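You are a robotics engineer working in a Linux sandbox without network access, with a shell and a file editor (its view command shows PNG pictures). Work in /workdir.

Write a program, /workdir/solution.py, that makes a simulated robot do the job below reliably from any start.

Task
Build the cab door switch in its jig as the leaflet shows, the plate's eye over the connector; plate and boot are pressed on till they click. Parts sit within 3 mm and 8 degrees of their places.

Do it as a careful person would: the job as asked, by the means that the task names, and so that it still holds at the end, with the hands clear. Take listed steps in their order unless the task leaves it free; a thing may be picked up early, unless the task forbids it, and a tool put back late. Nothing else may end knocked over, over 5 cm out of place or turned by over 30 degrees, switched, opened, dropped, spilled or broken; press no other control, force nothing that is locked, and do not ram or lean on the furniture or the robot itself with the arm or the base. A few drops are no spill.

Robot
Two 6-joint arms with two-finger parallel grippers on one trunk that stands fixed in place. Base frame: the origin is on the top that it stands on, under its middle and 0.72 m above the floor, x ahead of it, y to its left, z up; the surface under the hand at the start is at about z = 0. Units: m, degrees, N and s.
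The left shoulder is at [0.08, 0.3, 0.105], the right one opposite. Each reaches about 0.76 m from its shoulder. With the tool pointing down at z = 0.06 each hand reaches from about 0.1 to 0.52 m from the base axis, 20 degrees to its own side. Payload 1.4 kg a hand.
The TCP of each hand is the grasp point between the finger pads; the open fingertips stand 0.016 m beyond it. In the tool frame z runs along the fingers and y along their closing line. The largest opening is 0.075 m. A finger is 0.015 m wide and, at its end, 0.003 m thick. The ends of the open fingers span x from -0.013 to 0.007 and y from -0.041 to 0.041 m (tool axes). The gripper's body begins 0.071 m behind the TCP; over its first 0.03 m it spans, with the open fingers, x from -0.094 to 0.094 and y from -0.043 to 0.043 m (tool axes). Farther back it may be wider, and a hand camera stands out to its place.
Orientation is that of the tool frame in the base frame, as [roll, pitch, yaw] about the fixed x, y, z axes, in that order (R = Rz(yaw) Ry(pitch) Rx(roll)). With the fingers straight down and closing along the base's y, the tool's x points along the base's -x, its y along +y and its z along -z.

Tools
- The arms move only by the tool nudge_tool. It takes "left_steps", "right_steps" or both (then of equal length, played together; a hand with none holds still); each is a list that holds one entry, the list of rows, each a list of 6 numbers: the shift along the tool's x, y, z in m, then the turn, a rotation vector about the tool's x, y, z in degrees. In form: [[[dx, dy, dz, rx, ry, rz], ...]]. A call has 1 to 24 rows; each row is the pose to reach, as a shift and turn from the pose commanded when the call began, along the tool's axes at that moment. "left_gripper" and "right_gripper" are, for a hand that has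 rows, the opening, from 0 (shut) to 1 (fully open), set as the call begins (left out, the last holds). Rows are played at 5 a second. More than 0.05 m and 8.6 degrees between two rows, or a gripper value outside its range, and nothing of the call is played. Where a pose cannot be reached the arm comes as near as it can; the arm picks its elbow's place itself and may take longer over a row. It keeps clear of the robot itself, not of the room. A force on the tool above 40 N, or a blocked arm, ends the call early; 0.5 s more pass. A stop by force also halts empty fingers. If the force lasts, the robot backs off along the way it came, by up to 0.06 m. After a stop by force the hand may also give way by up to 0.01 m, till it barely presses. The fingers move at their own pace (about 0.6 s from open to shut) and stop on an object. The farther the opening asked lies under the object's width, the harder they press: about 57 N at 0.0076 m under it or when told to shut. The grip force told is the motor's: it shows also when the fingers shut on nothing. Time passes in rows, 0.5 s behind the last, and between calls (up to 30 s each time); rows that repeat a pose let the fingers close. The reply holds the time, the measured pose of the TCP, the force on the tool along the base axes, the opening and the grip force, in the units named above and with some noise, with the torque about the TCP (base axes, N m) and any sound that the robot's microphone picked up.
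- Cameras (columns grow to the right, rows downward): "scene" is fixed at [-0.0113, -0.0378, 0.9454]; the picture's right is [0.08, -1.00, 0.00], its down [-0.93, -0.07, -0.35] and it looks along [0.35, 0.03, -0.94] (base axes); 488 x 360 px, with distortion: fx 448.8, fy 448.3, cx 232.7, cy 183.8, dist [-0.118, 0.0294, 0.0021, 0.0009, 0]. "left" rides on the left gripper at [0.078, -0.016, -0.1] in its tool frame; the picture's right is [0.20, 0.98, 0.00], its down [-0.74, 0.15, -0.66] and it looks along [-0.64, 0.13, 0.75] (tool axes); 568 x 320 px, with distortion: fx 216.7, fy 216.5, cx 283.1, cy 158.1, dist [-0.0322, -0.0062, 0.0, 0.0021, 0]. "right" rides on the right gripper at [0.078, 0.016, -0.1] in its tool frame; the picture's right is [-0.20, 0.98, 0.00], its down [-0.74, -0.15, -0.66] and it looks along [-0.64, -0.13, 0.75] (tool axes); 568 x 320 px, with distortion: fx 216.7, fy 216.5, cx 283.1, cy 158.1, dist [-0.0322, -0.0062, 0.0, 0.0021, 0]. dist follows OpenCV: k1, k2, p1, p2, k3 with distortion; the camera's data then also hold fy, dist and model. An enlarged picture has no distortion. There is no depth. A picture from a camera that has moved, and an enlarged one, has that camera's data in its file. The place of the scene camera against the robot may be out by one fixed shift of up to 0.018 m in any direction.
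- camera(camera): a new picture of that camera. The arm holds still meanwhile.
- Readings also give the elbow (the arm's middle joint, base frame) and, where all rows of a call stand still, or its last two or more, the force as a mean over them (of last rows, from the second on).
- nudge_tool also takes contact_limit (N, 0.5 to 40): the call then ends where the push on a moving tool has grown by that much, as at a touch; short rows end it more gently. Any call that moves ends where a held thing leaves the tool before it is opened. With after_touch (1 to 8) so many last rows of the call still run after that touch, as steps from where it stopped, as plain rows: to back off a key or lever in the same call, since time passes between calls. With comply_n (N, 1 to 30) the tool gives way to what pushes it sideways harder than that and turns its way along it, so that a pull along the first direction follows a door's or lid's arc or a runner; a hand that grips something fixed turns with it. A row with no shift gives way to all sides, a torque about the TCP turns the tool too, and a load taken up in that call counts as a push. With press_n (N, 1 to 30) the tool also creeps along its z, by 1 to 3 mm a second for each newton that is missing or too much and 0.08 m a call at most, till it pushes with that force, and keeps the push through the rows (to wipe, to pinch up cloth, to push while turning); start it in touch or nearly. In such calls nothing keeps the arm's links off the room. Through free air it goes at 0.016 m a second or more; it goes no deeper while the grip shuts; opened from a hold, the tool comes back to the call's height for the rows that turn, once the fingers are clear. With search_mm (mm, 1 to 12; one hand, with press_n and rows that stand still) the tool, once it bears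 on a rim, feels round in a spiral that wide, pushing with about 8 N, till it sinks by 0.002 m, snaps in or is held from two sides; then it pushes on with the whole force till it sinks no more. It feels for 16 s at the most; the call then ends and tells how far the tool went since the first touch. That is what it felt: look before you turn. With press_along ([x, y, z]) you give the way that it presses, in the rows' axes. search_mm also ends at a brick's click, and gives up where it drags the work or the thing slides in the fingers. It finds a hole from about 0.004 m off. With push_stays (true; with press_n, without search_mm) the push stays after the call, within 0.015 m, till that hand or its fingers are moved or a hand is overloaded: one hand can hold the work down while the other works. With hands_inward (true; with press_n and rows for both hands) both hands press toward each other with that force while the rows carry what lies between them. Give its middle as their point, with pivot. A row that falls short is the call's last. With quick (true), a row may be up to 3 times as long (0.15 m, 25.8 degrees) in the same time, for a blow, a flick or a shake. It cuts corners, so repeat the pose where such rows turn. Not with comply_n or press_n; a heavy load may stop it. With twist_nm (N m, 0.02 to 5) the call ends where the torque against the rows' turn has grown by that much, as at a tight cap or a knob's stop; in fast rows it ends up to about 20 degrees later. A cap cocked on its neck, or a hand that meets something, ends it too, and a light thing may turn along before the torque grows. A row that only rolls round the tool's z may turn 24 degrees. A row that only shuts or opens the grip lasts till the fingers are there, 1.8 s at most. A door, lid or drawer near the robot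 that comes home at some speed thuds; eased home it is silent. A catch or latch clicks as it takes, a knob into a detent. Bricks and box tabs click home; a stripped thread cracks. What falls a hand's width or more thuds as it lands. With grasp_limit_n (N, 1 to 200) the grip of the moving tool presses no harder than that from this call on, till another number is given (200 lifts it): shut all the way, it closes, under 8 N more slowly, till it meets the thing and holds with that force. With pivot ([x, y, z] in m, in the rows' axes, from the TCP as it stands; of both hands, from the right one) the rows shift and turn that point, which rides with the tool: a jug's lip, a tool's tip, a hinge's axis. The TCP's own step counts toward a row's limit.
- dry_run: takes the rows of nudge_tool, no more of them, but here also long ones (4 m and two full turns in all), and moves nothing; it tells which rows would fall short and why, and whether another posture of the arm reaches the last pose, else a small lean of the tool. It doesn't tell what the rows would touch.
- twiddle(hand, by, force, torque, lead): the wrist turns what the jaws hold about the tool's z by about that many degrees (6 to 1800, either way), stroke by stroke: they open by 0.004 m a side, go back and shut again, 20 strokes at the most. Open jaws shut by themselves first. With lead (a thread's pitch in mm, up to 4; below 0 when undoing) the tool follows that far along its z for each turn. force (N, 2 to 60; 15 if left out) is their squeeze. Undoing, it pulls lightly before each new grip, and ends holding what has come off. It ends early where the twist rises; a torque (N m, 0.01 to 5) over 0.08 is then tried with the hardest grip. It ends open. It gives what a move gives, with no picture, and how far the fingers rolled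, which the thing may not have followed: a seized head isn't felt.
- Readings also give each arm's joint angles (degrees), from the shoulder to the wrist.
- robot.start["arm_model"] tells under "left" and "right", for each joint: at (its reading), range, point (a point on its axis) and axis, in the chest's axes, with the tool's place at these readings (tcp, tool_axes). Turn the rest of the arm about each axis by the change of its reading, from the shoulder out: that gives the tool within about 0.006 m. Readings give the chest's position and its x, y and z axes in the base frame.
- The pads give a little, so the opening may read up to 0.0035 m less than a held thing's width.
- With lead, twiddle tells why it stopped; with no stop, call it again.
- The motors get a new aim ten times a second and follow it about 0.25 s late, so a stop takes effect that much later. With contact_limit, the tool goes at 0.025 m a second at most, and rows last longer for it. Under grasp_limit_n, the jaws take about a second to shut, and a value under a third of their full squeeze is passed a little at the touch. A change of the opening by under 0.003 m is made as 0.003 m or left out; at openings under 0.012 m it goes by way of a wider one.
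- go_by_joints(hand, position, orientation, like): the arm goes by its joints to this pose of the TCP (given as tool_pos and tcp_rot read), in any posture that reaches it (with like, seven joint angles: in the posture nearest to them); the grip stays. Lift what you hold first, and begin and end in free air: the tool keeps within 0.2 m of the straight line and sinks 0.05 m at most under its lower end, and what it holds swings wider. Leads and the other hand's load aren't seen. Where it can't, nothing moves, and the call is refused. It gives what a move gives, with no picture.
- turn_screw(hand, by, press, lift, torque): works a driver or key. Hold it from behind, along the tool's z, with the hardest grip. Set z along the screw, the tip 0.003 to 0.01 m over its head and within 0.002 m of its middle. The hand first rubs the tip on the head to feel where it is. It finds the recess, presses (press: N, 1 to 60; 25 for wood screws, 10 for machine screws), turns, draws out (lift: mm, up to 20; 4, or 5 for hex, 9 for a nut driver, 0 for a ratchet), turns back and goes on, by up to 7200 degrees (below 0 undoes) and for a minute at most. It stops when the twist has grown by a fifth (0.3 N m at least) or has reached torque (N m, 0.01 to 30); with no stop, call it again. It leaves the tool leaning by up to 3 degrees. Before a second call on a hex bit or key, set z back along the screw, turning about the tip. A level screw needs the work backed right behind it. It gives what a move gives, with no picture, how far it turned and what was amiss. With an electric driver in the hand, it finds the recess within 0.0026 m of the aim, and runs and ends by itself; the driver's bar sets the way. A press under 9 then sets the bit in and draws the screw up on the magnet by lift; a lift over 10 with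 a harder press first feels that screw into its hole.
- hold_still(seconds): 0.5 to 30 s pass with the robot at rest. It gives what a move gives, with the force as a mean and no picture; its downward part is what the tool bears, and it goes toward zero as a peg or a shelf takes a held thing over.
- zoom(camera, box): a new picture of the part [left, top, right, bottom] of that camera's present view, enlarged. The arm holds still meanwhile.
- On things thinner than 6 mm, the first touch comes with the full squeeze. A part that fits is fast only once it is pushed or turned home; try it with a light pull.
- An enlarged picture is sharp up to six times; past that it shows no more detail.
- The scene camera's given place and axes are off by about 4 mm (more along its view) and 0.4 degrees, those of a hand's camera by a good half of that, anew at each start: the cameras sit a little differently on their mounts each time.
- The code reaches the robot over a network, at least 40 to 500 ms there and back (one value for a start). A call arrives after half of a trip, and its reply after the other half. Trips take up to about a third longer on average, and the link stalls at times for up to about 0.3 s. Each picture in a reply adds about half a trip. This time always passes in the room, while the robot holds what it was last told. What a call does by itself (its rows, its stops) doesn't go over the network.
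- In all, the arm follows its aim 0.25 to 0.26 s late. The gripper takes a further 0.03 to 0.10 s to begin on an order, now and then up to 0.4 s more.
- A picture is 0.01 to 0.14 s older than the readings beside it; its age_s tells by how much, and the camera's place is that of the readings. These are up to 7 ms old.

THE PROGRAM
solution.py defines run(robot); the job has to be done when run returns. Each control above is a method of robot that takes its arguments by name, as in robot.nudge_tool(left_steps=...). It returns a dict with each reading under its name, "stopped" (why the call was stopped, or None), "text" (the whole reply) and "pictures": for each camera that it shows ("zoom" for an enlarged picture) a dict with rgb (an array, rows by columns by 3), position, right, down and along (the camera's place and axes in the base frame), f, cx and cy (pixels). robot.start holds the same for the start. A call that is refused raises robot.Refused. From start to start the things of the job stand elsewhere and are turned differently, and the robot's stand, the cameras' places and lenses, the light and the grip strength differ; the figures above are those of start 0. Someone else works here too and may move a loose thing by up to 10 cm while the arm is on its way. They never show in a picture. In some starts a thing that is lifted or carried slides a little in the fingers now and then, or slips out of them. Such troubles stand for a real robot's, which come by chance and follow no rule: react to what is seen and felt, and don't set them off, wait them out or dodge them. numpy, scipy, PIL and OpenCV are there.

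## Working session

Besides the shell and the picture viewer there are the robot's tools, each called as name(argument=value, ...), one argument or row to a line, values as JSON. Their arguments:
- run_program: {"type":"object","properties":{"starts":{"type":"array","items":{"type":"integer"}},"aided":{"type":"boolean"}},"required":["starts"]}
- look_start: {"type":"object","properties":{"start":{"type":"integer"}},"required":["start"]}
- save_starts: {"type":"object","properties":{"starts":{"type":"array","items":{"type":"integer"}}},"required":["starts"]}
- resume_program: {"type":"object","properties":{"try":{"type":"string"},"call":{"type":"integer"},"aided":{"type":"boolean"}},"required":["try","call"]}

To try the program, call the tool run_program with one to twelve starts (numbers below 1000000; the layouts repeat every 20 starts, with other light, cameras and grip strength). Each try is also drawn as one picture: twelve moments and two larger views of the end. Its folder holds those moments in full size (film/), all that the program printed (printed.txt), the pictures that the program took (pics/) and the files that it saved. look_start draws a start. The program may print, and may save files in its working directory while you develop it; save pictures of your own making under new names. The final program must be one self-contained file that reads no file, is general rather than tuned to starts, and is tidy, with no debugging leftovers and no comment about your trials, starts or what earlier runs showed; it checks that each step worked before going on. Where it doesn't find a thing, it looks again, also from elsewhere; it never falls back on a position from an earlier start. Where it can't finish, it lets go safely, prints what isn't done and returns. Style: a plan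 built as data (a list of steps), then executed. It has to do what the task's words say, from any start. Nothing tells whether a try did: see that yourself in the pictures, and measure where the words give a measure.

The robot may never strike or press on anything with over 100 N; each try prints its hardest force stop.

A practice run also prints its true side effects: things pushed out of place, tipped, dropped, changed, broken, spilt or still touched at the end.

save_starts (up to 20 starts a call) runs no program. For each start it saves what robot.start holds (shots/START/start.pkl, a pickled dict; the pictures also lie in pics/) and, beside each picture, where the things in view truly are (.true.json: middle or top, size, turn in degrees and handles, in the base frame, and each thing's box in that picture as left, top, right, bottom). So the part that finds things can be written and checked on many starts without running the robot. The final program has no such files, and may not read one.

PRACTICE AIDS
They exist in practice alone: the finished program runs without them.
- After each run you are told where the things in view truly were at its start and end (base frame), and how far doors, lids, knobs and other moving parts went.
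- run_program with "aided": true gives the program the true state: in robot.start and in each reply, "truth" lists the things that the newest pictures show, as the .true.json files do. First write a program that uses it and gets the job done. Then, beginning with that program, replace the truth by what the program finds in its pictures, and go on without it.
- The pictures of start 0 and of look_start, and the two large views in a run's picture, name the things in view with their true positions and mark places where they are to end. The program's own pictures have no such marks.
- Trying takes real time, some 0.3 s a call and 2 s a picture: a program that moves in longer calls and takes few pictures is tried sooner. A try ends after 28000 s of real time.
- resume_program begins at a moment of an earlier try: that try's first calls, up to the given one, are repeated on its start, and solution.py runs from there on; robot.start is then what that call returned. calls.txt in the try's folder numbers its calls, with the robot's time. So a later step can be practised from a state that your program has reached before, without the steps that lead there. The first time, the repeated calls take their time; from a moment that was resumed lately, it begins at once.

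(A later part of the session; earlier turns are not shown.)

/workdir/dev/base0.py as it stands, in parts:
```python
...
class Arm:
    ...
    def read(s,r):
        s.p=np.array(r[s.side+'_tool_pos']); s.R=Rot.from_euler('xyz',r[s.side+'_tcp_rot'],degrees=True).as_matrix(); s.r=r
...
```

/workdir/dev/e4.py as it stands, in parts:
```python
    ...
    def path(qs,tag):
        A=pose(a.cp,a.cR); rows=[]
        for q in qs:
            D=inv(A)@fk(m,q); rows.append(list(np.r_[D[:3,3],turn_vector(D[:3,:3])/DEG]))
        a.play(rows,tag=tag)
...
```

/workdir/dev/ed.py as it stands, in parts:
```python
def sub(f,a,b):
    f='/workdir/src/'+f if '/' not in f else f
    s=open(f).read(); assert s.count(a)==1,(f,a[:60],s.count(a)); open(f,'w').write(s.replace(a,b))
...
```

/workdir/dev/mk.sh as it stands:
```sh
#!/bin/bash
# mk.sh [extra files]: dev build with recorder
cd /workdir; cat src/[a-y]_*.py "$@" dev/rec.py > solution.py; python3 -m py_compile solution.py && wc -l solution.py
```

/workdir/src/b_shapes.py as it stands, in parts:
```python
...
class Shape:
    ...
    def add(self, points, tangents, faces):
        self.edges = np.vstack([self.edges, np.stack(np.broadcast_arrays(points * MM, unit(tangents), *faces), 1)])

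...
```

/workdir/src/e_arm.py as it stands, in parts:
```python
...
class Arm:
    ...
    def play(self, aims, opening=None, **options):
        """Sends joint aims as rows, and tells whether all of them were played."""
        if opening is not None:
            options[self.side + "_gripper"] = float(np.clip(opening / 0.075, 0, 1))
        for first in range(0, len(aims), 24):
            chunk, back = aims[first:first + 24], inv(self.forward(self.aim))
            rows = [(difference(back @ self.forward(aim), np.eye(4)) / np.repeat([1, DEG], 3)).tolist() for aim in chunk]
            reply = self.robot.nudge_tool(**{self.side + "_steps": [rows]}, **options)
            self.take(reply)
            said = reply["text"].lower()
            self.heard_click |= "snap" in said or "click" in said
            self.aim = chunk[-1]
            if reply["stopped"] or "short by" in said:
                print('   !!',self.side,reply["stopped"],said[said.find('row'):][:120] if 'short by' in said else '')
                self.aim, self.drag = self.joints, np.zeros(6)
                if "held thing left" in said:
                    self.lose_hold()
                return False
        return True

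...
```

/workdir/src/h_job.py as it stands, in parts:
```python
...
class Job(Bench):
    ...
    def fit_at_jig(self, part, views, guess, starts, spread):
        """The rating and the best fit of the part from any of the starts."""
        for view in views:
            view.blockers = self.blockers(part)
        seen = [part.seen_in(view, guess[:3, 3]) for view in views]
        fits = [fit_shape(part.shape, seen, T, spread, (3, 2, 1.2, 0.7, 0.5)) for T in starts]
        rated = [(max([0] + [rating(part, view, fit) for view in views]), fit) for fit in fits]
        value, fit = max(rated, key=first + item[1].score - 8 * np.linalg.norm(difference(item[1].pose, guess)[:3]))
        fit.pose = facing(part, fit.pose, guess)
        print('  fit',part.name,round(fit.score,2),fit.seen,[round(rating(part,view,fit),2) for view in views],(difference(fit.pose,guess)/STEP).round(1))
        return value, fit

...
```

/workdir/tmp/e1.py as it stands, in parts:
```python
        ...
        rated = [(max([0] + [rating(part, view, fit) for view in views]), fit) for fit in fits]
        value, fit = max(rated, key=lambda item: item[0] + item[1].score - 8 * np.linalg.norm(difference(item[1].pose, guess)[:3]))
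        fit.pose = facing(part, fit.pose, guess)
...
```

```bash
cd /workdir && cat src/f_find.py; cat src/c_fit.py
```

```text
# ---------------------------------------------------------------- finding things in pictures

CELL = 0.05
LIKELY, SURE = 0.42, 0.62


def on_bench(places):
    return (np.abs(places[..., :2] - [0.29, 0]) < [0.27, 0.42]).all(axis=-1)


def patches(view, look, shortest, longest):
    """The poses of the oblong patches of a colour, each facing both ways."""
    pixels = np.mgrid[:view.size[1]:3, :view.size[0]:3][::-1].transpose(1, 2, 0)
    places = view.on_level(pixels.reshape(-1, 2), 0.015)
    mask = look.holds(view.colours(pixels)) & view.open_to(places).reshape(pixels.shape[:2])
    labels = cv2.connectedComponents(mask.astype(np.uint8))[1].ravel()
    found = []
    for label in np.flatnonzero(np.bincount(labels)[1:] > 35) + 1:
        corners = cv2.boxPoints(cv2.minAreaRect((places[labels == label, :2] / MM).astype(np.float32))) * MM
        short, long = sorted((corners[1] - corners[0], corners[2] - corners[1]), key=np.linalg.norm)
        middle = np.r_[corners.mean(axis=0), 0]
        if shortest < np.linalg.norm(long) < longest and np.linalg.norm(short) > 0.018 and on_bench(middle):
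            found += [pose(middle, turn(bearing(way * long) * Z)) for way in (1, -1)]
    return found


def fit_fixture(shape, view, guess, reach):
    """A large thing's pose in a view whose camera may be off by some centimetres and degrees."""
    spread = np.array([10, 10, 10, 4, 4, 10]) * STEP
    starts = scan(shape, [view], [guess @ pose(R=turn(a * DEG * Z)) for a in range(-9, 10, 3)], slides(reach))
    fits = [fit_shape(shape, [view], T, spread, (6, 4, 3, 2, 1.2, 0.7)) for _, T in starts]
    return max(fits + [Fit(guess)], key=lambda fit: fit.score * min(fit.seen, 200))


def find_fixture(shape, views, look, shortest, longest):
    """The pose of a large thing that stands level on the bench, or None."""
    fits = [fit_fixture(shape, view, T, 0.03) for view in views for T in patches(view, look, shortest, longest)]
    best = max(fits + [Fit(np.eye(4))], key=lambda fit: fit.score * min(fit.seen, 300))
    if best.score > 0.55 and best.seen > 120:
        return pose(best.pose[:3, 3] * [1, 1, 0], turn(bearing(best.pose[:3, 0]) * Z))
    return None


def find_leaflets(views, jig):
    """The leaflets that stand behind the work, found by where they cut off the blue mat."""
    grid = np.stack(np.meshgrid(np.arange(0.25, 0.6, 0.002), np.arange(-0.44, 0.6, 0.01), 0.0), -1).reshape(-1, 3)
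    grid = grid[JIG.gap_to(apply(inv(jig), grid)) > 0.025]
    feet = np.zeros((0, 3))
    for view in views:
        places = grid[view.open_to(grid - 0.004 * X) & view.open_to(grid + 0.02 * X)]
        if len(places):
            tones = view.colours(view.project(places[:, None] + np.outer([-4, 4, 9, 14, 20], X) * MM))
            blue = tones[:, :, 1] < -0.3
            feet = np.vstack([feet, places[blue[:, 0] & ~blue[:, 1:].any(axis=1) & (tones[:, 1:, 0].max(axis=1) > 4.7)]])
    leaflets = []
    while len(feet):
        lines = [(x, slope) for x in np.arange(0.25, 0.6, 0.004) for slope in np.arange(-0.2, 0.21, 0.04)]
        near = [feet[np.abs(feet[:, 0] - x - slope * feet[:, 1]) < 0.008] for x, slope in lines]
        foot = max(near, key=lambda points: len(np.unique(points[:, 1])) + len(points) / 100)
        ys = np.unique(foot[:, 1])
        ys = max(np.split(ys, np.flatnonzero(np.diff(ys) > 0.045) + 1), key=len)
        if len(ys) < 9:
            break
        foot = foot[(foot[:, 1] >= ys[0]) & (foot[:, 1] <= ys[-1])]
        slope, x = np.polyfit(foot[:, 1], foot[:, 0], 1)
        y = (ys[0] + ys[-1]) / 2
        leaflets.append((leaflet_shape(np.ptp(ys) / MM + 40), pose([x + slope * y, y, 0], turn(-slope * Z))))
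        feet = feet[np.abs(feet[:, 1] - y) > np.ptp(ys) / 2 + 0.005]
    return leaflets


def rating(part, view, fit):
    """How well a fit shows the part: by its edges, its colour and how much of it is in sight."""
    inner = apply(fit.pose, part.shape.inner)
    colours = view.colours(view.project(inner[view.open_to(inner)]))
    if len(colours) < 10:
        return 0.0
    value = fit.score * min(len(colours) / len(inner) + 0.25, 1) * min(part.look.holds(colours).mean() / part.look.share, 1) ** 2
    if part.look is BROWN:
        around = apply(fit.pose, part.shape.middle) * [1, 1, 0] + slides(0.045)[::7]
        around = around[view.open_to(around)]
        brown = around[view.colours(view.project(around))[:, 1] > 0.8 * np.median(colours[:, 1])]
        back = inv(fit.pose)
        value *= (1 + part.shape.hides(apply(back, view.eye), apply(back, brown), 1.5 * MM).sum()) / (1 + len(brown))
    return value


def shows_spring(view, housing):
    """Whether the coil shows down the bore of the housing at this pose, and nowhere over its top."""
    def wiry(points):
        points = apply(housing, points)
        points = points[view.inside(view.project(points))]
        return WIRE.holds(view.colours(view.project(points))).mean() if len(points) > 40 else np.nan
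    grid, eye = slides(0.013), apply(inv(housing), view.eye)
    radii = np.linalg.norm(grid, axis=1)
    coil, top = grid[radii < 0.0065] + 0.03 * Z, grid[np.abs(radii - 0.0115) < 0.001] + 0.0358 * Z
    mouth = coil + (eye - coil) * 0.0058 / (eye[2] - 0.03)
    print('    spring',wiry(coil[np.linalg.norm(mouth[:, :2], axis=1) < 0.008]),wiry(top))
    return wiry(coil[np.linalg.norm(mouth[:, :2], axis=1) < 0.008]) > 0.35 and wiry(top) < 0.12


def refit(part, view, guess, reach, turns=(0,)):
    """The rating and the fit of the part near a guessed pose."""
    seen, middle = part.seen_in(view, guess[:3, 3]), pose(apply(guess, part.shape.middle))
    poses = [middle @ pose(R=turn(a * DEG * Z)) @ inv(middle) @ guess for a in turns]
    tilt = 10 if part is PLATE else 4
    fits = [fit_shape(part.shape, [seen], T, np.array([5, 5, 5, tilt, tilt, 8]) * STEP, (3, 2, 1.2, 0.7, 0.5))
            for _, T in scan(part.shape, [seen], poses, slides(reach), 2)]
    return max([(rating(part, view, fit), fit) for fit in fits] + [(0.0, Fit(guess))], key=first)


def busy_cells(part, view):
    """The middles of the squares of bench in which the view shows corners or curves near the part's colour."""
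    pixels = np.argwhere(view.corners[4:-4:2, 4:-4:2] > part.look.contrast)[:20000, ::-1] * 2 + 4
    if len(pixels) == 0:
        return []
    places = view.on_level(pixels[part.look.holds(view.colours(pixels))], 0.012)
    places = places[view.open_to(places) & on_bench(places)]
    cells, counts = np.unique(np.round(places[:, :2] / CELL), axis=0, return_counts=True)
    return np.c_[cells * CELL, 0 * counts][counts >= 5]


def detect(part, view, rests, cells):
    """The (rating, pose) pairs of whatever in these squares may be the part, lying in one of these ways."""
    shifts, found = slides(0.6 * CELL), []
    for rest in rests:
        poses, hits = part.resting([rest]), []
        for cell in cells:
            hits += scan(part.shape, [part.seen_in(view, cell)], [shifted(T, cell) for T in poses], shifts, 4)
        for _, T in distinct(part, hits, 4):
            value, fit = refit(part, view, T, 0.002)
            found.append((value, fit.pose))
    return found


def alike(part, A, B, distance=0.012, degrees=25):
    """Whether two poses show the part lying the same way at the same place."""
    ways = angle(A[:3, 2], B[:3, 2]) if part.round else np.linalg.norm(difference(A, B)[3:])
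    ways = min(ways, np.pi - ways) if part is SPRING else ways
    return ways < degrees * DEG and np.linalg.norm((apply(A, part.shape.middle) - apply(B, part.shape.middle))[:2]) < distance


def distinct(part, rated, count):
    """The best of the (rating, pose, ...) items whose poses differ from one another."""
    kept = []
    for item in sorted(rated, key=lambda item: -item[0]):
        if len(kept) < count and not any(alike(part, item[1], other[1]) for other in kept):
            kept.append(item)
    return kept


def cross_check(part, views, rated):
    """Rates the likeliest poses anew by all the views that show their places."""
    poses = [T for value, T in distinct(part, rated, 7) if value > 0.3]
    totals, weights = np.zeros(len(poses)), np.full(len(poses), 0.15)
    for view in views:
        for k, T in enumerate(poses):
            share = view.open_to(apply(T, part.shape.inner)).mean()
            if share > 0.7:
                totals[k] += share * refit(part, view, T, 0.012, (-4, 0, 4))[0]
                weights[k] += share
    return list(zip(totals / weights, poses))


@dataclass
class Belief:
    """A pose and its covariance, sharpened look by look while the hand moves about."""
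    pose: np.ndarray
    covariance: np.ndarray
    camera: np.ndarray

    def add(self, fit, view):
        shift, swing = np.linalg.norm(difference(view.camera, self.camera).reshape(2, 3), axis=1)
        drift = np.repeat([0.5 * MM + 0.01 * shift + 3 * MM * swing, 0.2 * DEG + 0.02 * swing], 3)
        before = self.covariance + np.diag(drift ** 2)
        ray = np.r_[unit(fit.pose[:3, 3] - view.eye), 0, 0, 0]
        noise = np.linalg.inv(fit.information + np.eye(6)) + np.diag((0.3 * STEP) ** 2) + np.outer(ray, ray) * (3 * MM) ** 2
        gain = before @ np.linalg.inv(before + noise)
        self.pose = moved(self.pose, gain @ difference(fit.pose, self.pose))
        self.covariance, self.camera = before - gain @ before, view.camera

# ---------------------------------------------------------------- pictures and edge fitting

BORDER = 80


def pick_pixels(image, pixels):
    if np.size(pixels) == 0:
        return np.zeros((0, image.shape[2]))
    flat = np.asarray(pixels, np.float32).reshape(len(pixels), -1, 2)
    values = cv2.remap(image, flat, None, cv2.INTER_LINEAR, borderMode=cv2.BORDER_REPLICATE)
    return values.reshape(np.shape(pixels)[:-1] + image.shape[2:])


class View:
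    """A picture with its camera's pose (x right, y down, z along the view)."""

    def __init__(self, picture, camera):
        self.picture = picture
        self.rgb = np.ascontiguousarray(picture["rgb"][:, :, :3])
        self.f, self.centre = picture["f"], np.array([picture["cx"], picture["cy"]])
        self.size = np.array(self.rgb.shape[1::-1])
        self.camera = camera
        self.blockers = []
        self.tone = np.log(self.rgb.astype(np.float32) + 20)
        self.blurs, self.maps, self.fills = {}, {}, {}

    @property
    def eye(self):
        return self.camera[:3, 3]

    def project(self, points):
        p = (np.asarray(points) - self.eye) @ self.camera[:3, :3]
        return self.centre + self.f * p[..., :2] / np.maximum(p[..., 2:], 1e-3)

    def rays(self, pixels):
        p = (np.atleast_2d(pixels) - self.centre) / self.f
        return unit(np.c_[p, np.ones(len(p))] @ self.camera[:3, :3].T)

    def on_level(self, pixels, z):
        """Where the pixels' rays meet the level plane at height z."""
        rays = self.rays(pixels)
        return self.eye + rays * (z - self.eye[2]) / np.minimum(rays[:, 2:], -1e-3)

    def inside(self, pixels, margin=3):
        return np.all((pixels > margin) & (pixels < self.size - 1 - margin), axis=-1)

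    def open_to(self, points, anywhere=False):
        """Which points are in the picture (or anywhere) with nothing known in front of them."""
        seen = self.inside(self.project(points)) | anywhere
        for shape, T, grow in self.blockers:
            back = inv(T)
            seen[seen] = ~shape.hides(apply(back, self.eye), apply(back, points[seen]), grow)
        return seen

    def scale(self, point):
        """Pixels per metre at a point."""
        return self.f / max((point - self.eye) @ self.camera[:3, 2], 0.02)

    def blurred(self, blur):
        if blur not in self.blurs:
            self.blurs[blur] = cv2.GaussianBlur(self.tone, (0, 0), blur)
        return self.blurs[blur]

    def sample(self, pixels, blur):
        return pick_pixels(self.blurred(blur), pixels)

    @cached_property
    def qualities(self):
        r, g, b = cv2.split(self.blurred(0.6))
        detail = cv2.GaussianBlur(np.abs(r - cv2.GaussianBlur(self.tone[:, :, 0], (0, 0), 1.4)), (0, 0), 1.5)
        return np.dstack([g, r - b, g - (r + b) / 2, detail])

    @cached_property
    def corners(self):
        return sum(cv2.cornerMinEigenVal(channel, 7) for channel in cv2.split(self.blurred(1)))

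    def colours(self, pixels):
        """Brightness, redness, greenness and the strength of fine detail at the pixels."""
        return pick_pixels(self.qualities, pixels)

    def filled(self, point):
        """The view with the gaps of a wire coil near the point filled in, so that it shows as one body."""
        size = 2 * int(1.7 * MM * self.scale(point) + 1) + 1
        if size not in self.fills:
            disc = cv2.getStructuringElement(cv2.MORPH_ELLIPSE, (size, size))
            tone = cv2.GaussianBlur(self.tone[:, :, 0], (0, 0), 0.6)
            closed, opened = (cv2.morphologyEx(tone, way, disc) for way in (cv2.MORPH_CLOSE, cv2.MORPH_OPEN))
            wiry = cv2.morphologyEx(np.minimum(closed - opened, 0.4), cv2.MORPH_CLOSE, disc)
            self.fills[size] = np.dstack([0.6 * closed, 1.5 * wiry, 0 * wiry]), {}, {}
        view = copy.copy(self)
        view.tone, view.blurs, view.maps = self.fills[size]
        return view

    def edge_maps(self, scale):
        """How clear (in per cent) an edge of each of eight directions is near each pixel, at about a pixel a mm."""
        shrink = 1 / max(1, round(scale * MM / 0.65) / 2)
        if shrink not in self.maps:
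            tone = cv2.resize(self.tone, None, fx=shrink, fy=shrink, interpolation=cv2.INTER_AREA)
            tone = cv2.GaussianBlur(tone, (0, 0), 0.7)
            gx, gy = (cv2.Sobel(tone, -1, dx, 1 - dx, scale=0.25) for dx in (1, 0))
            a, b = (gx * gx - gy * gy).sum(axis=2), 2 * (gx * gy).sum(axis=2)
            size = np.hypot(a, b) ** 0.5
            strength = np.clip((size - 0.025) / 0.12, 0, 1) * (size / (cv2.dilate(size, np.ones((3, 3))) + 1e-6))
            maps = [cv2.dilate(strength * ((1 + np.cos(np.arctan2(b, a) - k * np.pi / 4)) / 2) ** 4, np.ones((3, 3)))
                    for k in range(8)]
            maps = (100 * np.array(maps) - 50 * np.roll(maps, 4, axis=0)).astype(np.int8)
            self.maps[shrink] = np.pad(maps, ((0, 0), (BORDER, BORDER), (BORDER, BORDER)))
        return shrink, self.maps[shrink]

    def edges_of(self, shape, T, anywhere=False):
        """The shape's visible edge points: indices, places, pixels and normals in the picture."""
        eye = apply(inv(T), self.eye)
        points, tangents, seen = shape.outline(eye)
        seen[seen] = ~shape.hides(eye, points[seen])
        index = np.flatnonzero(seen)
        index = index[self.open_to(apply(T, points[index]), anywhere)]
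        places = apply(T, points[index])
        pixels = self.project(places)
        along = unit(self.project(places + 1e-4 * tangents[index] @ T[:3, :3].T) - pixels)
        return index, places, pixels, along[:, ::-1] * [1, -1]

    def steps(self, pixels, normals, reach, keep=4):
        """Offsets and strengths of the clearest steps in tone along each normal."""
        blur = 0.8 if reach < 10 else 1.5
        offsets = np.arange(-np.ceil(reach) - 2, np.ceil(reach) + 3)
        along = normals[:, ::-1] * [1, -1]
        line = pixels[:, None] + offsets[:, None] * normals[:, None]
        lanes = [self.sample(line + k * blur * along[:, None], blur) for k in (-2, 0, 2)]
        tones = sum(lanes) / 3
        across = np.linalg.norm(tones[:, 2:] - tones[:, :-2], axis=2) * blur
        sideways = np.linalg.norm(lanes[2] - lanes[0], axis=2)[:, 1:-1] / 2
        before, mid, after = across[:, :-2], across[:, 1:-1], across[:, 2:]
        peak = (mid > before) & (mid >= after) & (mid > 1.5 * sideways[:, 1:-1]) & (mid > 0.035)
        where = offsets[2:-2] + 0.5 * (before - after) / np.minimum(before - 2 * mid + after, -1e-9)
        strength = np.where(peak, mid, 0)
        best = np.argsort(-strength, axis=1)[:, :keep]
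        return np.take_along_axis(where, best, 1), np.take_along_axis(strength, best, 1)


@dataclass
class Fit:
    pose: np.ndarray
    score: float = 0.0
    seen: int = 0
    information: np.ndarray = field(default_factory=lambda: np.zeros((6, 6)))


def match(where, strength, offset, width):
    """For each edge point the likeliest step near its present offset, and a weight for it."""
    likely = np.minimum(strength / 0.25, 1) ** 0.7 * np.exp(-0.5 * ((where - offset[:, None]) / width) ** 2)
    best = likely.argmax(axis=1)[:, None]
    return np.take_along_axis(where, best, 1)[:, 0], np.take_along_axis(likely, best, 1)[:, 0]


def fit_shape(shape, views, guess, spread, reaches=(4, 2, 1, 0.6), prior=None):
    """Fits a shape's edges to the views.

    spread says how far each of the six coordinates may stray from the prior (the guess if none
    is given), or is a 6 x 6 information matrix. reaches are the search widths in mm, round by
    round. The score is the share of edge points that found a step in the picture.
    """
    prior = guess if prior is None else prior
    hold = spread if np.ndim(spread) == 2 else np.diag(1 / np.square(spread))
    T, result = guess, Fit(guess)
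    for reach in reaches:
        parts = []
        for view in views:
            _, places, pixels, normals = view.edges_of(shape, T)
            if len(places) < 8:
                continue
            scale = view.scale(T[:3, 3])
            p = (places - view.eye) @ view.camera[:3, :3]
            depth = -(normals * p[:, :2]).sum(axis=1) / p[:, 2]
            push = view.f / p[:, 2:] * np.c_[normals, depth] @ view.camera[:3, :3].T
            width = max(reach * MM * scale, 2.0)
            parts.append((np.c_[push, np.cross(places - T[:3, 3], push)], width, scale,
                          *view.steps(pixels, normals, width)))
        if not parts:
            return Fit(guess)
        step, off = np.zeros(6), difference(T, prior)
        for narrow in (0.6, 0.45, 0.35):
            information, pull = np.zeros((6, 6)), np.zeros(6)
            for J, width, scale, where, strength in parts:
                target, weight = match(where, strength, J @ step, narrow * width)
                weight = weight / (3 * max(narrow * width, 0.2 * MM * scale)) ** 2
                information += J.T @ (J * weight[:, None])
                pull += J.T @ (weight * target)
            step = np.linalg.solve(information + hold, pull - hold @ off)
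        T = moved(T, step)
        hits = np.concatenate([
            ((np.abs(where - (J @ step)[:, None]) < max(0.3 * MM * scale, 0.9)) & (strength > 0.05)).any(axis=1)
            for J, width, scale, where, strength in parts])
        result = Fit(T, float(hits.mean()), len(hits), information)
    return result


def slides(reach, axes=(X, Y)):
    """A grid of shifts along two axes."""
    steps = np.linspace(-reach, reach, 2 * int(reach / (0.8 * MM)) + 1)
    return np.stack(np.meshgrid(steps, steps), -1).reshape(-1, 2) @ np.array(axes)


def scan(shape, views, poses, shifts, keep=3):
    """Slides the shape's outline over the views from each pose; gives the best (score, pose) pairs."""
    found, moves = [], {}
    for T in poses:
        middle, totals, count = apply(T, shape.middle), np.zeros(len(shifts)), 0
        for view in views:
            _, _, pixels, normals = view.edges_of(shape, T, anywhere=True)
            if len(pixels) < 12:
                continue
            shrink, maps = view.edge_maps(view.scale(middle))
            key = (id(view), *middle.round(3))
            if key not in moves:
                move = (view.project(middle + shifts) - view.project(middle)) * shrink
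                moves[key] = np.clip(np.round(move), 1 - BORDER, BORDER - 1).astype(int).T
            across, down = moves[key]
            size = (np.ptp(down) + 1, np.ptp(across) + 1)
            windows = np.lib.stride_tricks.sliding_window_view(maps, size, axis=(1, 2))
            bins = np.round(np.arctan2(normals[:, 1], normals[:, 0]) / (np.pi / 8)).astype(int) % 8
            u, v = (np.round((pixels + 0.5) * shrink - 0.5).astype(int) + BORDER + [across.min(), down.min()]).T
            near = (u >= 0) & (u < windows.shape[2]) & (v >= 0) & (v < windows.shape[1])
            total = windows[bins[near], v[near], u[near]].sum(axis=0, dtype=np.int32)
            total = cv2.GaussianBlur(total.astype(np.float32) / 100, (0, 0), 0.8)
            totals += total[down - down.min(), across - across.min()]
            count += len(pixels)
        if count:
            found.append((totals.max() / count, shifted(T, shifts[totals.argmax()])))
    return sorted(found, key=lambda item: -item[0])[:keep]
```

```bash
cd /workdir && cat > tmp/e5.py <<'EOF'
import sys; sys.path.insert(0,'dev')
from ed import *
sub('src/h_job.py','key=first + item[1].score','key=lambda item: item[0] + item[1].score')
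sub('src/e_arm.py','''        for first in range(0, len(aims), 24):
            chunk, back = aims[first:first + 24]''','''        for start in range(0, len(aims), 24):
            chunk, back = aims[start:start + 24]''')
EOF
cat dev/ed.py; python3 tmp/e5.py; grep -n 'first' src/*.py | cut -c1-150; cat src/b_shapes.py; python3 -m pyflakes --version; dev/mk.sh; ls dev tmp
```

```text
def sub(f,a,b):
    f='/workdir/src/'+f if '/' not in f else f
    s=open(f).read(); assert s.count(a)==1,(f,a[:60],s.count(a)); open(f,'w').write(s.replace(a,b))
def between(f,a,b,new):
    f='/workdir/src/'+f
    s=open(f).read(); assert s.count(a)==1,(f,a,s.count(a)); i=s.index(a); j=s.index(b,i) if b else len(s); open(f,'w').write(s[:i]+new+s[j:])
src/a_geometry.py:19:first = itemgetter(0)
src/b_shapes.py:82:        points, tangents, first, second = self.edges.transpose(1, 0, 2)
src/b_shapes.py:83:        shows = (first * (eye - points)).sum(axis=1) * (second * (eye - points)).sum(axis=1) <= 0
src/d_parts.py:148:    rests: list       # rotation vectors (degrees) to the ways it lies, the usual way first
src/f_find.py:111:    return max([(rating(part, view, fit), fit) for fit in fits] + [(0.0, Fit(guess))], key=first)
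src/g_bench.py:65:        """An easy pose from which to look: one of these, the first ones for choice, or one close by."""
src/g_bench.py:68:        for extra, tool in sorted(options, key=first):
src/g_bench.py:70:                best = min(best, (extra + self.effort(arm, tool, 0.075, margin=0.018), tool), key=first)
src/g_bench.py:87:        return min(options, key=first)[1]
src/g_bench.py:223:        """What may be the part in the pictures, best first; odd ways of lying are tried when the usual one fails."""
src/h_job.py:98:        return min(options, key=first)
src/h_job.py:131:        options = sorted((option for option in options if np.isfinite(option[0])), key=first)
src/h_job.py:137:                best = min(best, (cost + self.choose(part, place, self.arms).cost, place, tool), key=first)
src/h_job.py:164:            value, self.loose[part] = max(rated + [(0, self.loose[part])], key=first)
src/h_job.py:267:        cost, tool = min(options, key=first)

# ---------------------------------------------------------------- shapes

class Shape:
    """The edges, round outlines, convex pieces and some inner points of a thing. Built in mm, kept in m.

    An edge point shows where its two faces look to different sides of the line of sight; a sharp
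    edge is given two opposite faces, so that it always shows.
    """

    def __init__(self, spacing=1.5):
        self.spacing = spacing
        self.edges = np.zeros((0, 4, 3))
        self.round = np.zeros((0, 6))
        self.corners = np.zeros((0, 3))
        self.inner = np.zeros((0, 3))
        self.solids = []

    @property
    def middle(self):
        return (self.corners.min(axis=0) + self.corners.max(axis=0)) / 2

    def shares(self, length):
        n = max(2, int(round(length / self.spacing)))
        return (np.arange(n)[:, None] + 0.5) / n

    def add(self, points, tangents, faces):
        self.edges = np.vstack([self.edges, np.stack(np.broadcast_arrays(points * MM, unit(tangents), *faces), 1)])

    def line(self, *corners, faces=(Z, -Z)):
        for a, b in zip(np.array(corners, float), np.array(corners[1:], float)):
            self.add(a + self.shares(np.linalg.norm(b - a)) * (b - a), b - a, faces)

    def loop(self, outline, z):
        self.line(*[(x, y, z) for x, y in list(outline) + [outline[0]]])

    def ring(self, radius, z, x=0.0, y=0.0, arc=(0, 360), slopes=((0, 1), (0, -1))):
        a = (arc[0] + (arc[1] - arc[0]) * self.shares(radius * (arc[1] - arc[0]) * DEG)) * DEG
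        out = np.cos(a) * X + np.sin(a) * Y
        self.add([x, y, z] + radius * out, np.cross(Z, out), [nr * out + nz * Z for nr, nz in slopes])

    def solid(self, corners):
        corners = np.array(corners, float) * MM
        hull = ConvexHull(corners)
        self.solids.append(np.unique(hull.equations.round(7), axis=0))
        self.corners = np.vstack([self.corners, corners])
        spots = np.random.default_rng(0).uniform(hull.min_bound, hull.max_bound, (min(int(hull.area * 1e5), 200), 3))
        self.inner = np.vstack([self.inner, spots[(spots @ hull.equations[:, :3].T + hull.equations[:, 3]).max(axis=1) < -0.5 * MM]])

    def block(self, xs, ys, zs, edges=True):
        self.solid(list(itertools.product(xs, ys, zs)))
        if edges:
            outline = rectangle(xs, ys)
            for z in zs:
                self.loop(outline, z)
            for x, y in outline:
                self.line((x, y, zs[0]), (x, y, zs[1]))

    def post(self, profile, x=0.0, y=0.0):
        a = np.arange(16) * np.pi / 8
        self.solid([(x + r * np.cos(b), y + r * np.sin(b), z) for r, z in profile for b in a])

    def lathe(self, profile, x=0.0, y=0.0):
        """A convex body of revolution about an upright axis; profile is (radius, z) from the bottom up."""
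        self.post(profile, x, y)
        profile = np.array(profile, float)
        sides = np.diff(profile, axis=0)
        slopes = np.vstack([(0, -1), unit(sides[:, ::-1] * [1, -1]), (0, 1)])
        for k, (radius, z) in enumerate(profile):
            self.ring(radius, z, x, y, slopes=slopes[k:k + 2])
        for start, side, slope in zip(profile, sides, slopes[1:]):
            along = start + self.shares(np.linalg.norm(side)) * side
            self.round = np.vstack([self.round, np.c_[along * MM, np.tile([x * MM, y * MM, *slope], (len(along), 1))]])

    def outline(self, eye):
        """Edge points and their directions as seen from eye, and which of them show."""
        r, z, x, y, nr, nz = np.repeat(self.round, 2, axis=0).T
        cos = (r * nr - nz * (eye[2] - z)) / np.maximum(nr * np.hypot(eye[0] - x, eye[1] - y), 1e-9)
        a = np.arctan2(eye[1] - y, eye[0] - x) + np.arccos(np.clip(cos, -1, 1)) * np.tile([1, -1], len(self.round))
        rim = np.c_[x + r * np.cos(a), y + r * np.sin(a), z]
        along = unit(np.cross(np.c_[nr * np.cos(a), nr * np.sin(a), nz], rim - eye))
        points, tangents, first, second = self.edges.transpose(1, 0, 2)
        shows = (first * (eye - points)).sum(axis=1) * (second * (eye - points)).sum(axis=1) <= 0
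        return np.vstack([points, rim]), np.vstack([tangents, along]), np.r_[shows, np.abs(cos) < 1]

    def hides(self, eye, points, grow=-0.15 * MM):
        """Which points lie behind or inside the shape, grown by the given margin."""
        hidden, rays = np.zeros(len(points), bool), (points - eye).T
        for planes in self.solids:
            gap = (planes[:, :3] @ eye + planes[:, 3] - grow)[:, None]
            rate = planes[:, :3] @ rays
            if ((gap > 0) & (gap + rate > 0)).all(axis=1).any():
                continue
            t = -gap / np.where(np.abs(rate) < 1e-12, 1e-12, rate)
            hidden |= np.where(rate < 0, t, 0).max(axis=0) < np.minimum(np.where(rate >= 0, t, 1).min(axis=0), 1)
        return hidden

    def gap_to(self, points):
        """A lower bound of each point's distance from the shape; negative inside."""
        return np.min([(p[:, :3] @ points.T + p[:, 3:]).max(axis=0) for p in self.solids], axis=0)


def rectangle(xs, ys):
    return [(xs[0], ys[0]), (xs[1], ys[0]), (xs[1], ys[1]), (xs[0], ys[1])]

1950 solution.py
dev:
aid.py
base0.py
brief.sh
data.py
dims.py
e1.py
e2.py
e3.py
e4.py
e5.py
ed.py
fake.py
hist.py
lib.py
mk.sh
rec.py
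show.sh
t1.py
t2.py
t3.py
t4.py
util.py

tmp:
a.png
b.png
c1.py
c2.py
cal_013_start0.pkl
cal_013_start12.pkl
cal_014_start101.pkl
cal_014_start102.pkl
cal_014_start103.pkl
cal_014_start104.pkl
cal_014_start105.pkl
cal_014_start106.pkl
cal_014_start107.pkl
cal_014_start108.pkl
cal_014_start109.pkl
cal_014_start110.pkl
cal_015_start111.pkl
cal_015_start113.pkl
cal_015_start114.pkl
cal_015_start115.pkl
cal_015_start116.pkl
cal_015_start117.pkl
cal_015_start118.pkl
cal_015_start119.pkl
d1.py
d2.py
d3.py
det.pkl
e1.py
e2.py
e3.py
e4.py
e5.py
f1.py
f2.py
f3.py
h_job_old.py
j1.py
j2.py
j3.py
j4.py
jig5.pkl
k.py
k1.py
k2.py
k3.py
m0.png
m1.png
m2.png
m3.png
m4.png
mont.py
moves.pkl
o1.txt
o2.txt
obs.pkl
p1.py
prof
s1.py
s2.py
s3.py
sc.pkl
sc1.py
sc2.py
src_v1
tile.py
v.py
v1.py
v2.py
v3.py
v4.py
v5.py
v6.py
v7.py
x_dry.py
python3.13: No module named pyflakes
```

```bash
cd /workdir && cat > tmp/e6.py <<'EOF'
import sys; sys.path.insert(0,'dev')
from ed import *
sub('b_shapes.py','''points, tangents, first, second = self.edges.transpose(1, 0, 2)
        shows = (first * (eye - points)).sum(axis=1) * (second * (eye - points)).sum(axis=1) <= 0''','''points, tangents, face, other_face = self.edges.transpose(1, 0, 2)
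        shows = (face * (eye - points)).sum(axis=1) * (other_face * (eye - points)).sum(axis=1) <= 0''')
EOF
python3 tmp/e6.py; dev/mk.sh
cat > dev/names.py <<'EOF'
# crude undefined-name check
import ast,builtins,sys,symtable
src=open('/workdir/solution.py').read()
top=symtable.symtable(src,'s','exec')
glob={s.get_name() for s in top.get_symbols() if s.is_assigned() or s.is_imported() or s.is_namespace()}|set(dir(builtins))
used=set()
def walk(t):
    for s in t.get_symbols():
        if s.is_global() and s.is_referenced():
            used.add(s.get_name())
            if s.get_name() not in glob: print('undefined',s.get_name(),'in',t.get_name())
    for c in t.get_children(): walk(c)
walk(top)
for s in top.get_symbols():
    if s.is_referenced(): used.add(s.get_name())
print('unused globals',[s.get_name() for s in top.get_symbols() if s.get_name() not in used])
tree=ast.parse(src)
attrs={n.attr for n in ast.walk(tree) if isinstance(n,ast.Attribute)}
defs={n.name for c in ast.walk(tree) if isinstance(c,ast.ClassDef) for n in c.body if isinstance(n,ast.FunctionDef)}
print('unused methods',defs-attrs)
stored={n.attr for n in ast.walk(tree) if isinstance(n,ast.Attribute) and isinstance(n.ctx,ast.Store)}
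selfs={n.attr for n in ast.walk(tree) if isinstance(n,ast.Attribute) and isinstance(n.value,ast.Name) and n.value.id in('self','arm','other','job','part','view')}
fields={n.target.id for c in ast.walk(tree) if isinstance(c,ast.ClassDef) for n in c.body if isinstance(n,ast.AnnAssign)}
print('unknown attrs',selfs-defs-stored-fields)
EOF
python3 dev/names.py
```

```text
1950 solution.py
undefined RESUME in __init__
unused globals []
unused methods {'__getattr__'}
unknown attrs set()
```

run_program(
  starts=[127,133,134,139],
  aided=true,
)

```text
start 127: the program ran to its end; ended at 1080 s after 391 calls; force stops 1, the hardest at 40 N; side effects: none; picture: runs/020_start127/film.png
truly, at the start (base frame, m): brown switch housing middle [0.351, -0.065, 0.018], turned 75.0 degrees; coil spring middle [0.295, 0.11, 0.013], turned -103.0 degrees; white plunger middle [0.17, -0.136, 0.015], turned 75.0 degrees; steel switch plate middle [0.122, 0.203, 0.015], turned -90.0 degrees; black rubber boot middle [0.084, -0.048, 0.011], turned -33.0 degrees; grey switch cover middle [0.301, 0.306, 0.008], turned -16.0 degrees; boot tip middle [0.288, 0.31, 0.018], slid to 0.0 (shut 0.0, open 0.004); boot tip middle [0.278, 0.38, 0.018], slid to 0.0 (shut 0.0, open 0.004); grey switch cover middle [0.292, 0.381, 0.008], turned 6.0 degrees; grey switch cover middle [0.191, 0.308, 0.008], turned 11.0 degrees; small kit board middle [0.168, 0.176, 0.011], turned -81.0 degrees; leaflet middle [0.5, -0.053, 0.133], turned -90.0 degrees; grey switch cover middle [0.182, 0.373, 0.008], turned -10.0 degrees; boot tip middle [0.168, 0.375, 0.018], slid to 0.0 (shut 0.0, open 0.004); red thumb screw middle [0.318, 0.49, 0.024], turned -90.0 degrees; red thumb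 screw middle [0.318, 0.53, 0.024], turned -90.0 degrees
truly, at the end (base frame, m): brown switch housing middle [0.218, 0.062, 0.03], turned -90.0 degrees; white plunger middle [0.218, 0.069, 0.052], turned 76.0 degrees; steel switch plate middle [0.122, 0.203, 0.015], turned -90.0 degrees; black rubber boot middle [0.084, -0.048, 0.011], turned -33.0 degrees; boot tip middle [0.288, 0.31, 0.018], slid to 0.0 (shut 0.0, open 0.004); boot tip middle [0.278, 0.38, 0.018], slid to 0.0 (shut 0.0, open 0.004); grey switch cover middle [0.191, 0.308, 0.008], turned 11.0 degrees; boot tip middle [0.168, 0.375, 0.018], slid to 0.0 (shut 0.0, open 0.004); grey switch cover middle [0.301, 0.306, 0.008], turned -16.0 degrees; grey switch cover middle [0.292, 0.381, 0.008], turned 6.0 degrees; grey switch cover middle [0.182, 0.373, 0.008], turned -10.0 degrees; red thumb screw middle [0.318, 0.49, 0.024], turned -90.0 degrees; small kit board middle [0.168, 0.176, 0.011], turned -81.0 degrees; red thumb screw middle [0.318, 0.53, 0.024], turned -90.0 degrees; screw holder middle [0.318, 0.55, 0.008], turned -90.0 degrees; red thumb screw middle [0.318, 0.57, 0.024], turned -90.0 degrees
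truly, parts that move: boot tip slides from 0 (shut) to 4 (open) mm: 0 at the start, 0 to 0 on the way, 0 at the end
troubles 11 Not done: put the plate on, its eye over the connector; pres
calls 392 pics 155 cpu 480

start 133: the program ran to its end; ended at 461 s after 213 calls; force stops 0; side effects: none; picture: runs/020_start133/film.png
truly, at the start (base frame, m): brown switch housing middle [0.187, -0.074, 0.018], turned 124.0 degrees; coil spring middle [0.278, -0.008, 0.013], turned 36.0 degrees; white plunger middle [0.228, -0.13, 0.015], turned 38.0 degrees; steel switch plate middle [0.273, 0.237, 0.006], turned 113.0 degrees; black rubber boot middle [0.289, 0.057, 0.011], turned -8.0 degrees; boot tip middle [0.256, 0.288, 0.018], slid to 0.0 (shut 0.0, open 0.004); grey switch cover middle [0.268, 0.283, 0.008], turned -22.0 degrees; boot tip middle [0.278, 0.38, 0.018], slid to 0.0 (shut 0.0, open 0.004); grey switch cover middle [0.292, 0.381, 0.008], turned 6.0 degrees; grey switch cover middle [0.191, 0.308, 0.008], turned 11.0 degrees; grey switch cover middle [0.182, 0.373, 0.008], turned -10.0 degrees; small kit board middle [0.195, 0.179, 0.011], turned -96.0 degrees; red thumb screw middle [0.318, 0.49, 0.024], turned -90.0 degrees; red thumb screw middle [0.318, 0.53, 0.024], turned -90.0 degrees; screw holder middle [0.318, 0.55, 0.008], turned -90.0 degrees; leaflet middle [0.445, -0.048, 0.133], turned -82.0 degrees
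truly, at the end (base frame, m): brown switch housing middle [0.218, 0.062, 0.03], turned -90.0 degrees; coil spring middle [0.218, 0.07, 0.031], turned 37.0 degrees; steel switch plate middle [0.218, 0.052, 0.047], turned -90.0 degrees; black rubber boot middle [0.218, 0.07, 0.061], turned 7.0 degrees; boot tip middle [0.256, 0.288, 0.018], slid to 0.0 (shut 0.0, open 0.004); grey switch cover middle [0.191, 0.308, 0.008], turned 11.0 degrees; boot tip middle [0.278, 0.38, 0.018], slid to 0.0 (shut 0.0, open 0.004); grey switch cover middle [0.182, 0.373, 0.008], turned -10.0 degrees; grey switch cover middle [0.268, 0.283, 0.008], turned -22.0 degrees; grey switch cover middle [0.292, 0.381, 0.008], turned 6.0 degrees; small kit board middle [0.195, 0.179, 0.011], turned -96.0 degrees; red thumb screw middle [0.318, 0.49, 0.024], turned -90.0 degrees; red thumb screw middle [0.318, 0.53, 0.024], turned -90.0 degrees; screw holder middle [0.318, 0.55, 0.008], turned -90.0 degrees; red thumb screw middle [0.318, 0.57, 0.024], turned -90.0 degrees; leaflet middle [0.487, 0.55, 0.133], turned -90.0 degrees
truly, parts that move: boot tip slides from 0 (shut) to 4 (open) mm: 0 at the start, 0 to 0 on the way, 0 at the end
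troubles 0 The switch is built.
calls 214 pics 87 cpu 94

start 134: the program ran to its end; ended at 495 s after 242 calls; force stops 0; side effects: none; picture: runs/020_start134/film.png
truly, at the start (base frame, m): brown switch housing middle [0.159, -0.106, 0.018], turned 60.0 degrees; coil spring middle [0.252, 0.0, 0.023], turned -90.0 degrees; white plunger middle [0.1, 0.099, 0.015], turned 118.0 degrees; steel switch plate middle [0.106, 0.011, 0.006], turned -147.0 degrees; black rubber boot middle [0.233, -0.105, 0.011], turned -44.0 degrees; boot tip middle [0.288, 0.26, 0.018], slid to 0.0 (shut 0.0, open 0.004); grey switch cover middle [0.301, 0.256, 0.008], turned -16.0 degrees; boot tip middle [0.278, 0.33, 0.018], slid to 0.0 (shut 0.0, open 0.004); grey switch cover middle [0.292, 0.331, 0.008], turned 6.0 degrees; small kit board middle [0.238, 0.145, 0.011], turned -90.0 degrees; leaflet middle [0.406, -0.102, 0.133], turned -90.0 degrees; red thumb screw middle [0.318, 0.44, 0.024], turned -90.0 degrees; grey switch cover middle [0.182, 0.323, 0.008], turned -10.0 degrees; red thumb screw middle [0.318, 0.48, 0.024], turned -90.0 degrees; leaflet middle [0.487, 0.5, 0.133], turned -90.0 degrees; screw holder middle [0.318, 0.5, 0.008], turned -90.0 degrees
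truly, at the end (base frame, m): brown switch housing middle [0.218, 0.012, 0.03], turned -90.0 degrees; steel switch plate middle [0.218, 0.002, 0.047], turned -90.0 degrees; black rubber boot middle [0.218, 0.02, 0.061], turned -43.0 degrees; boot tip middle [0.278, 0.33, 0.018], slid to 0.0 (shut 0.0, open 0.004); grey switch cover middle [0.182, 0.323, 0.008], turned -10.0 degrees; grey switch cover middle [0.292, 0.331, 0.008], turned 6.0 degrees; boot tip middle [0.178, 0.255, 0.018], slid to 0.0 (shut 0.0, open 0.004); boot tip middle [0.288, 0.26, 0.018], slid to 0.0 (shut 0.0, open 0.004); grey switch cover middle [0.191, 0.258, 0.008], turned 11.0 degrees; grey switch cover middle [0.301, 0.256, 0.008], turned -16.0 degrees; red thumb screw middle [0.318, 0.44, 0.024], turned -90.0 degrees; red thumb screw middle [0.318, 0.48, 0.024], turned -90.0 degrees; screw holder middle [0.318, 0.5, 0.008], turned -90.0 degrees; small kit board middle [0.238, 0.145, 0.011], turned -90.0 degrees; red thumb screw middle [0.318, 0.52, 0.024], turned -90.0 degrees; leaflet middle [0.406, -0.102, 0.133], turned -90.0 degrees
truly, parts that move: boot tip slides from 0 (shut) to 4 (open) mm: 0 at the start, 0 to 0 on the way, 0 at the end
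troubles 1 The switch is built.
calls 243 pics 98 cpu 112

start 139: the program ran to its end; ended at 531 s after 275 calls; force stops 0; side effects: none; picture: runs/020_start139/film.png
truly, at the start (base frame, m): brown switch housing middle [0.301, 0.081, 0.018], turned 7.0 degrees; coil spring middle [0.397, 0.099, 0.023], turned 20.0 degrees; white plunger middle [0.391, -0.045, 0.015], turned 87.0 degrees; steel switch plate middle [0.283, 0.151, 0.006], turned -136.0 degrees; black rubber boot middle [0.31, -0.154, 0.011], turned -70.0 degrees; boot tip middle [0.378, 0.28, 0.018], slid to 0.0 (shut 0.0, open 0.004); grey switch cover middle [0.392, 0.281, 0.008], turned 6.0 degrees; red thumb screw middle [0.418, 0.39, 0.024], turned -90.0 degrees; boot tip middle [0.325, 0.198, 0.018], slid to 0.0 (shut 0.0, open 0.004); grey switch cover middle [0.339, 0.196, 0.008], turned -9.0 degrees; red thumb screw middle [0.418, 0.43, 0.024], turned -90.0 degrees; grey switch cover middle [0.282, 0.273, 0.008], turned -10.0 degrees; screw holder middle [0.418, 0.45, 0.008], turned -90.0 degrees; red thumb screw middle [0.418, 0.47, 0.024], turned -90.0 degrees; grey switch cover middle [0.23, 0.185, 0.008], turned 18.0 degrees; boot tip middle [0.216, 0.18, 0.018], slid to 0.0 (shut 0.0, open 0.004)
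truly, at the end (base frame, m): brown switch housing middle [0.318, -0.038, 0.03], turned -90.0 degrees; coil spring middle [0.317, -0.03, 0.031], turned 38.0 degrees; white plunger middle [0.318, -0.03, 0.052], turned 152.0 degrees; steel switch plate middle [0.317, -0.048, 0.047], turned -91.0 degrees; black rubber boot middle [0.318, -0.03, 0.061], turned -102.0 degrees; grey switch cover middle [0.282, 0.273, 0.008], turned -10.0 degrees; boot tip middle [0.216, 0.18, 0.018], slid to 0.0 (shut 0.0, open 0.004); grey switch cover middle [0.23, 0.185, 0.008], turned 18.0 degrees; boot tip middle [0.378, 0.28, 0.018], slid to 0.0 (shut 0.0, open 0.004); boot tip middle [0.325, 0.198, 0.018], slid to 0.0 (shut 0.0, open 0.004); grey switch cover middle [0.392, 0.281, 0.008], turned 6.0 degrees; grey switch cover middle [0.339, 0.196, 0.008], turned -9.0 degrees; red thumb screw middle [0.418, 0.39, 0.024], turned -90.0 degrees; red thumb screw middle [0.418, 0.43, 0.024], turned -90.0 degrees; red thumb screw middle [0.418, 0.47, 0.024], turned -90.0 degrees; screw holder middle [0.418, 0.45, 0.008], turned -90.0 degrees
truly, parts that move: boot tip slides from 0 (shut) to 4 (open) mm: 0 at the start, 0 to 0 on the way, 0 at the end
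troubles 2 The switch is built.
calls 276 pics 118 cpu 133
```

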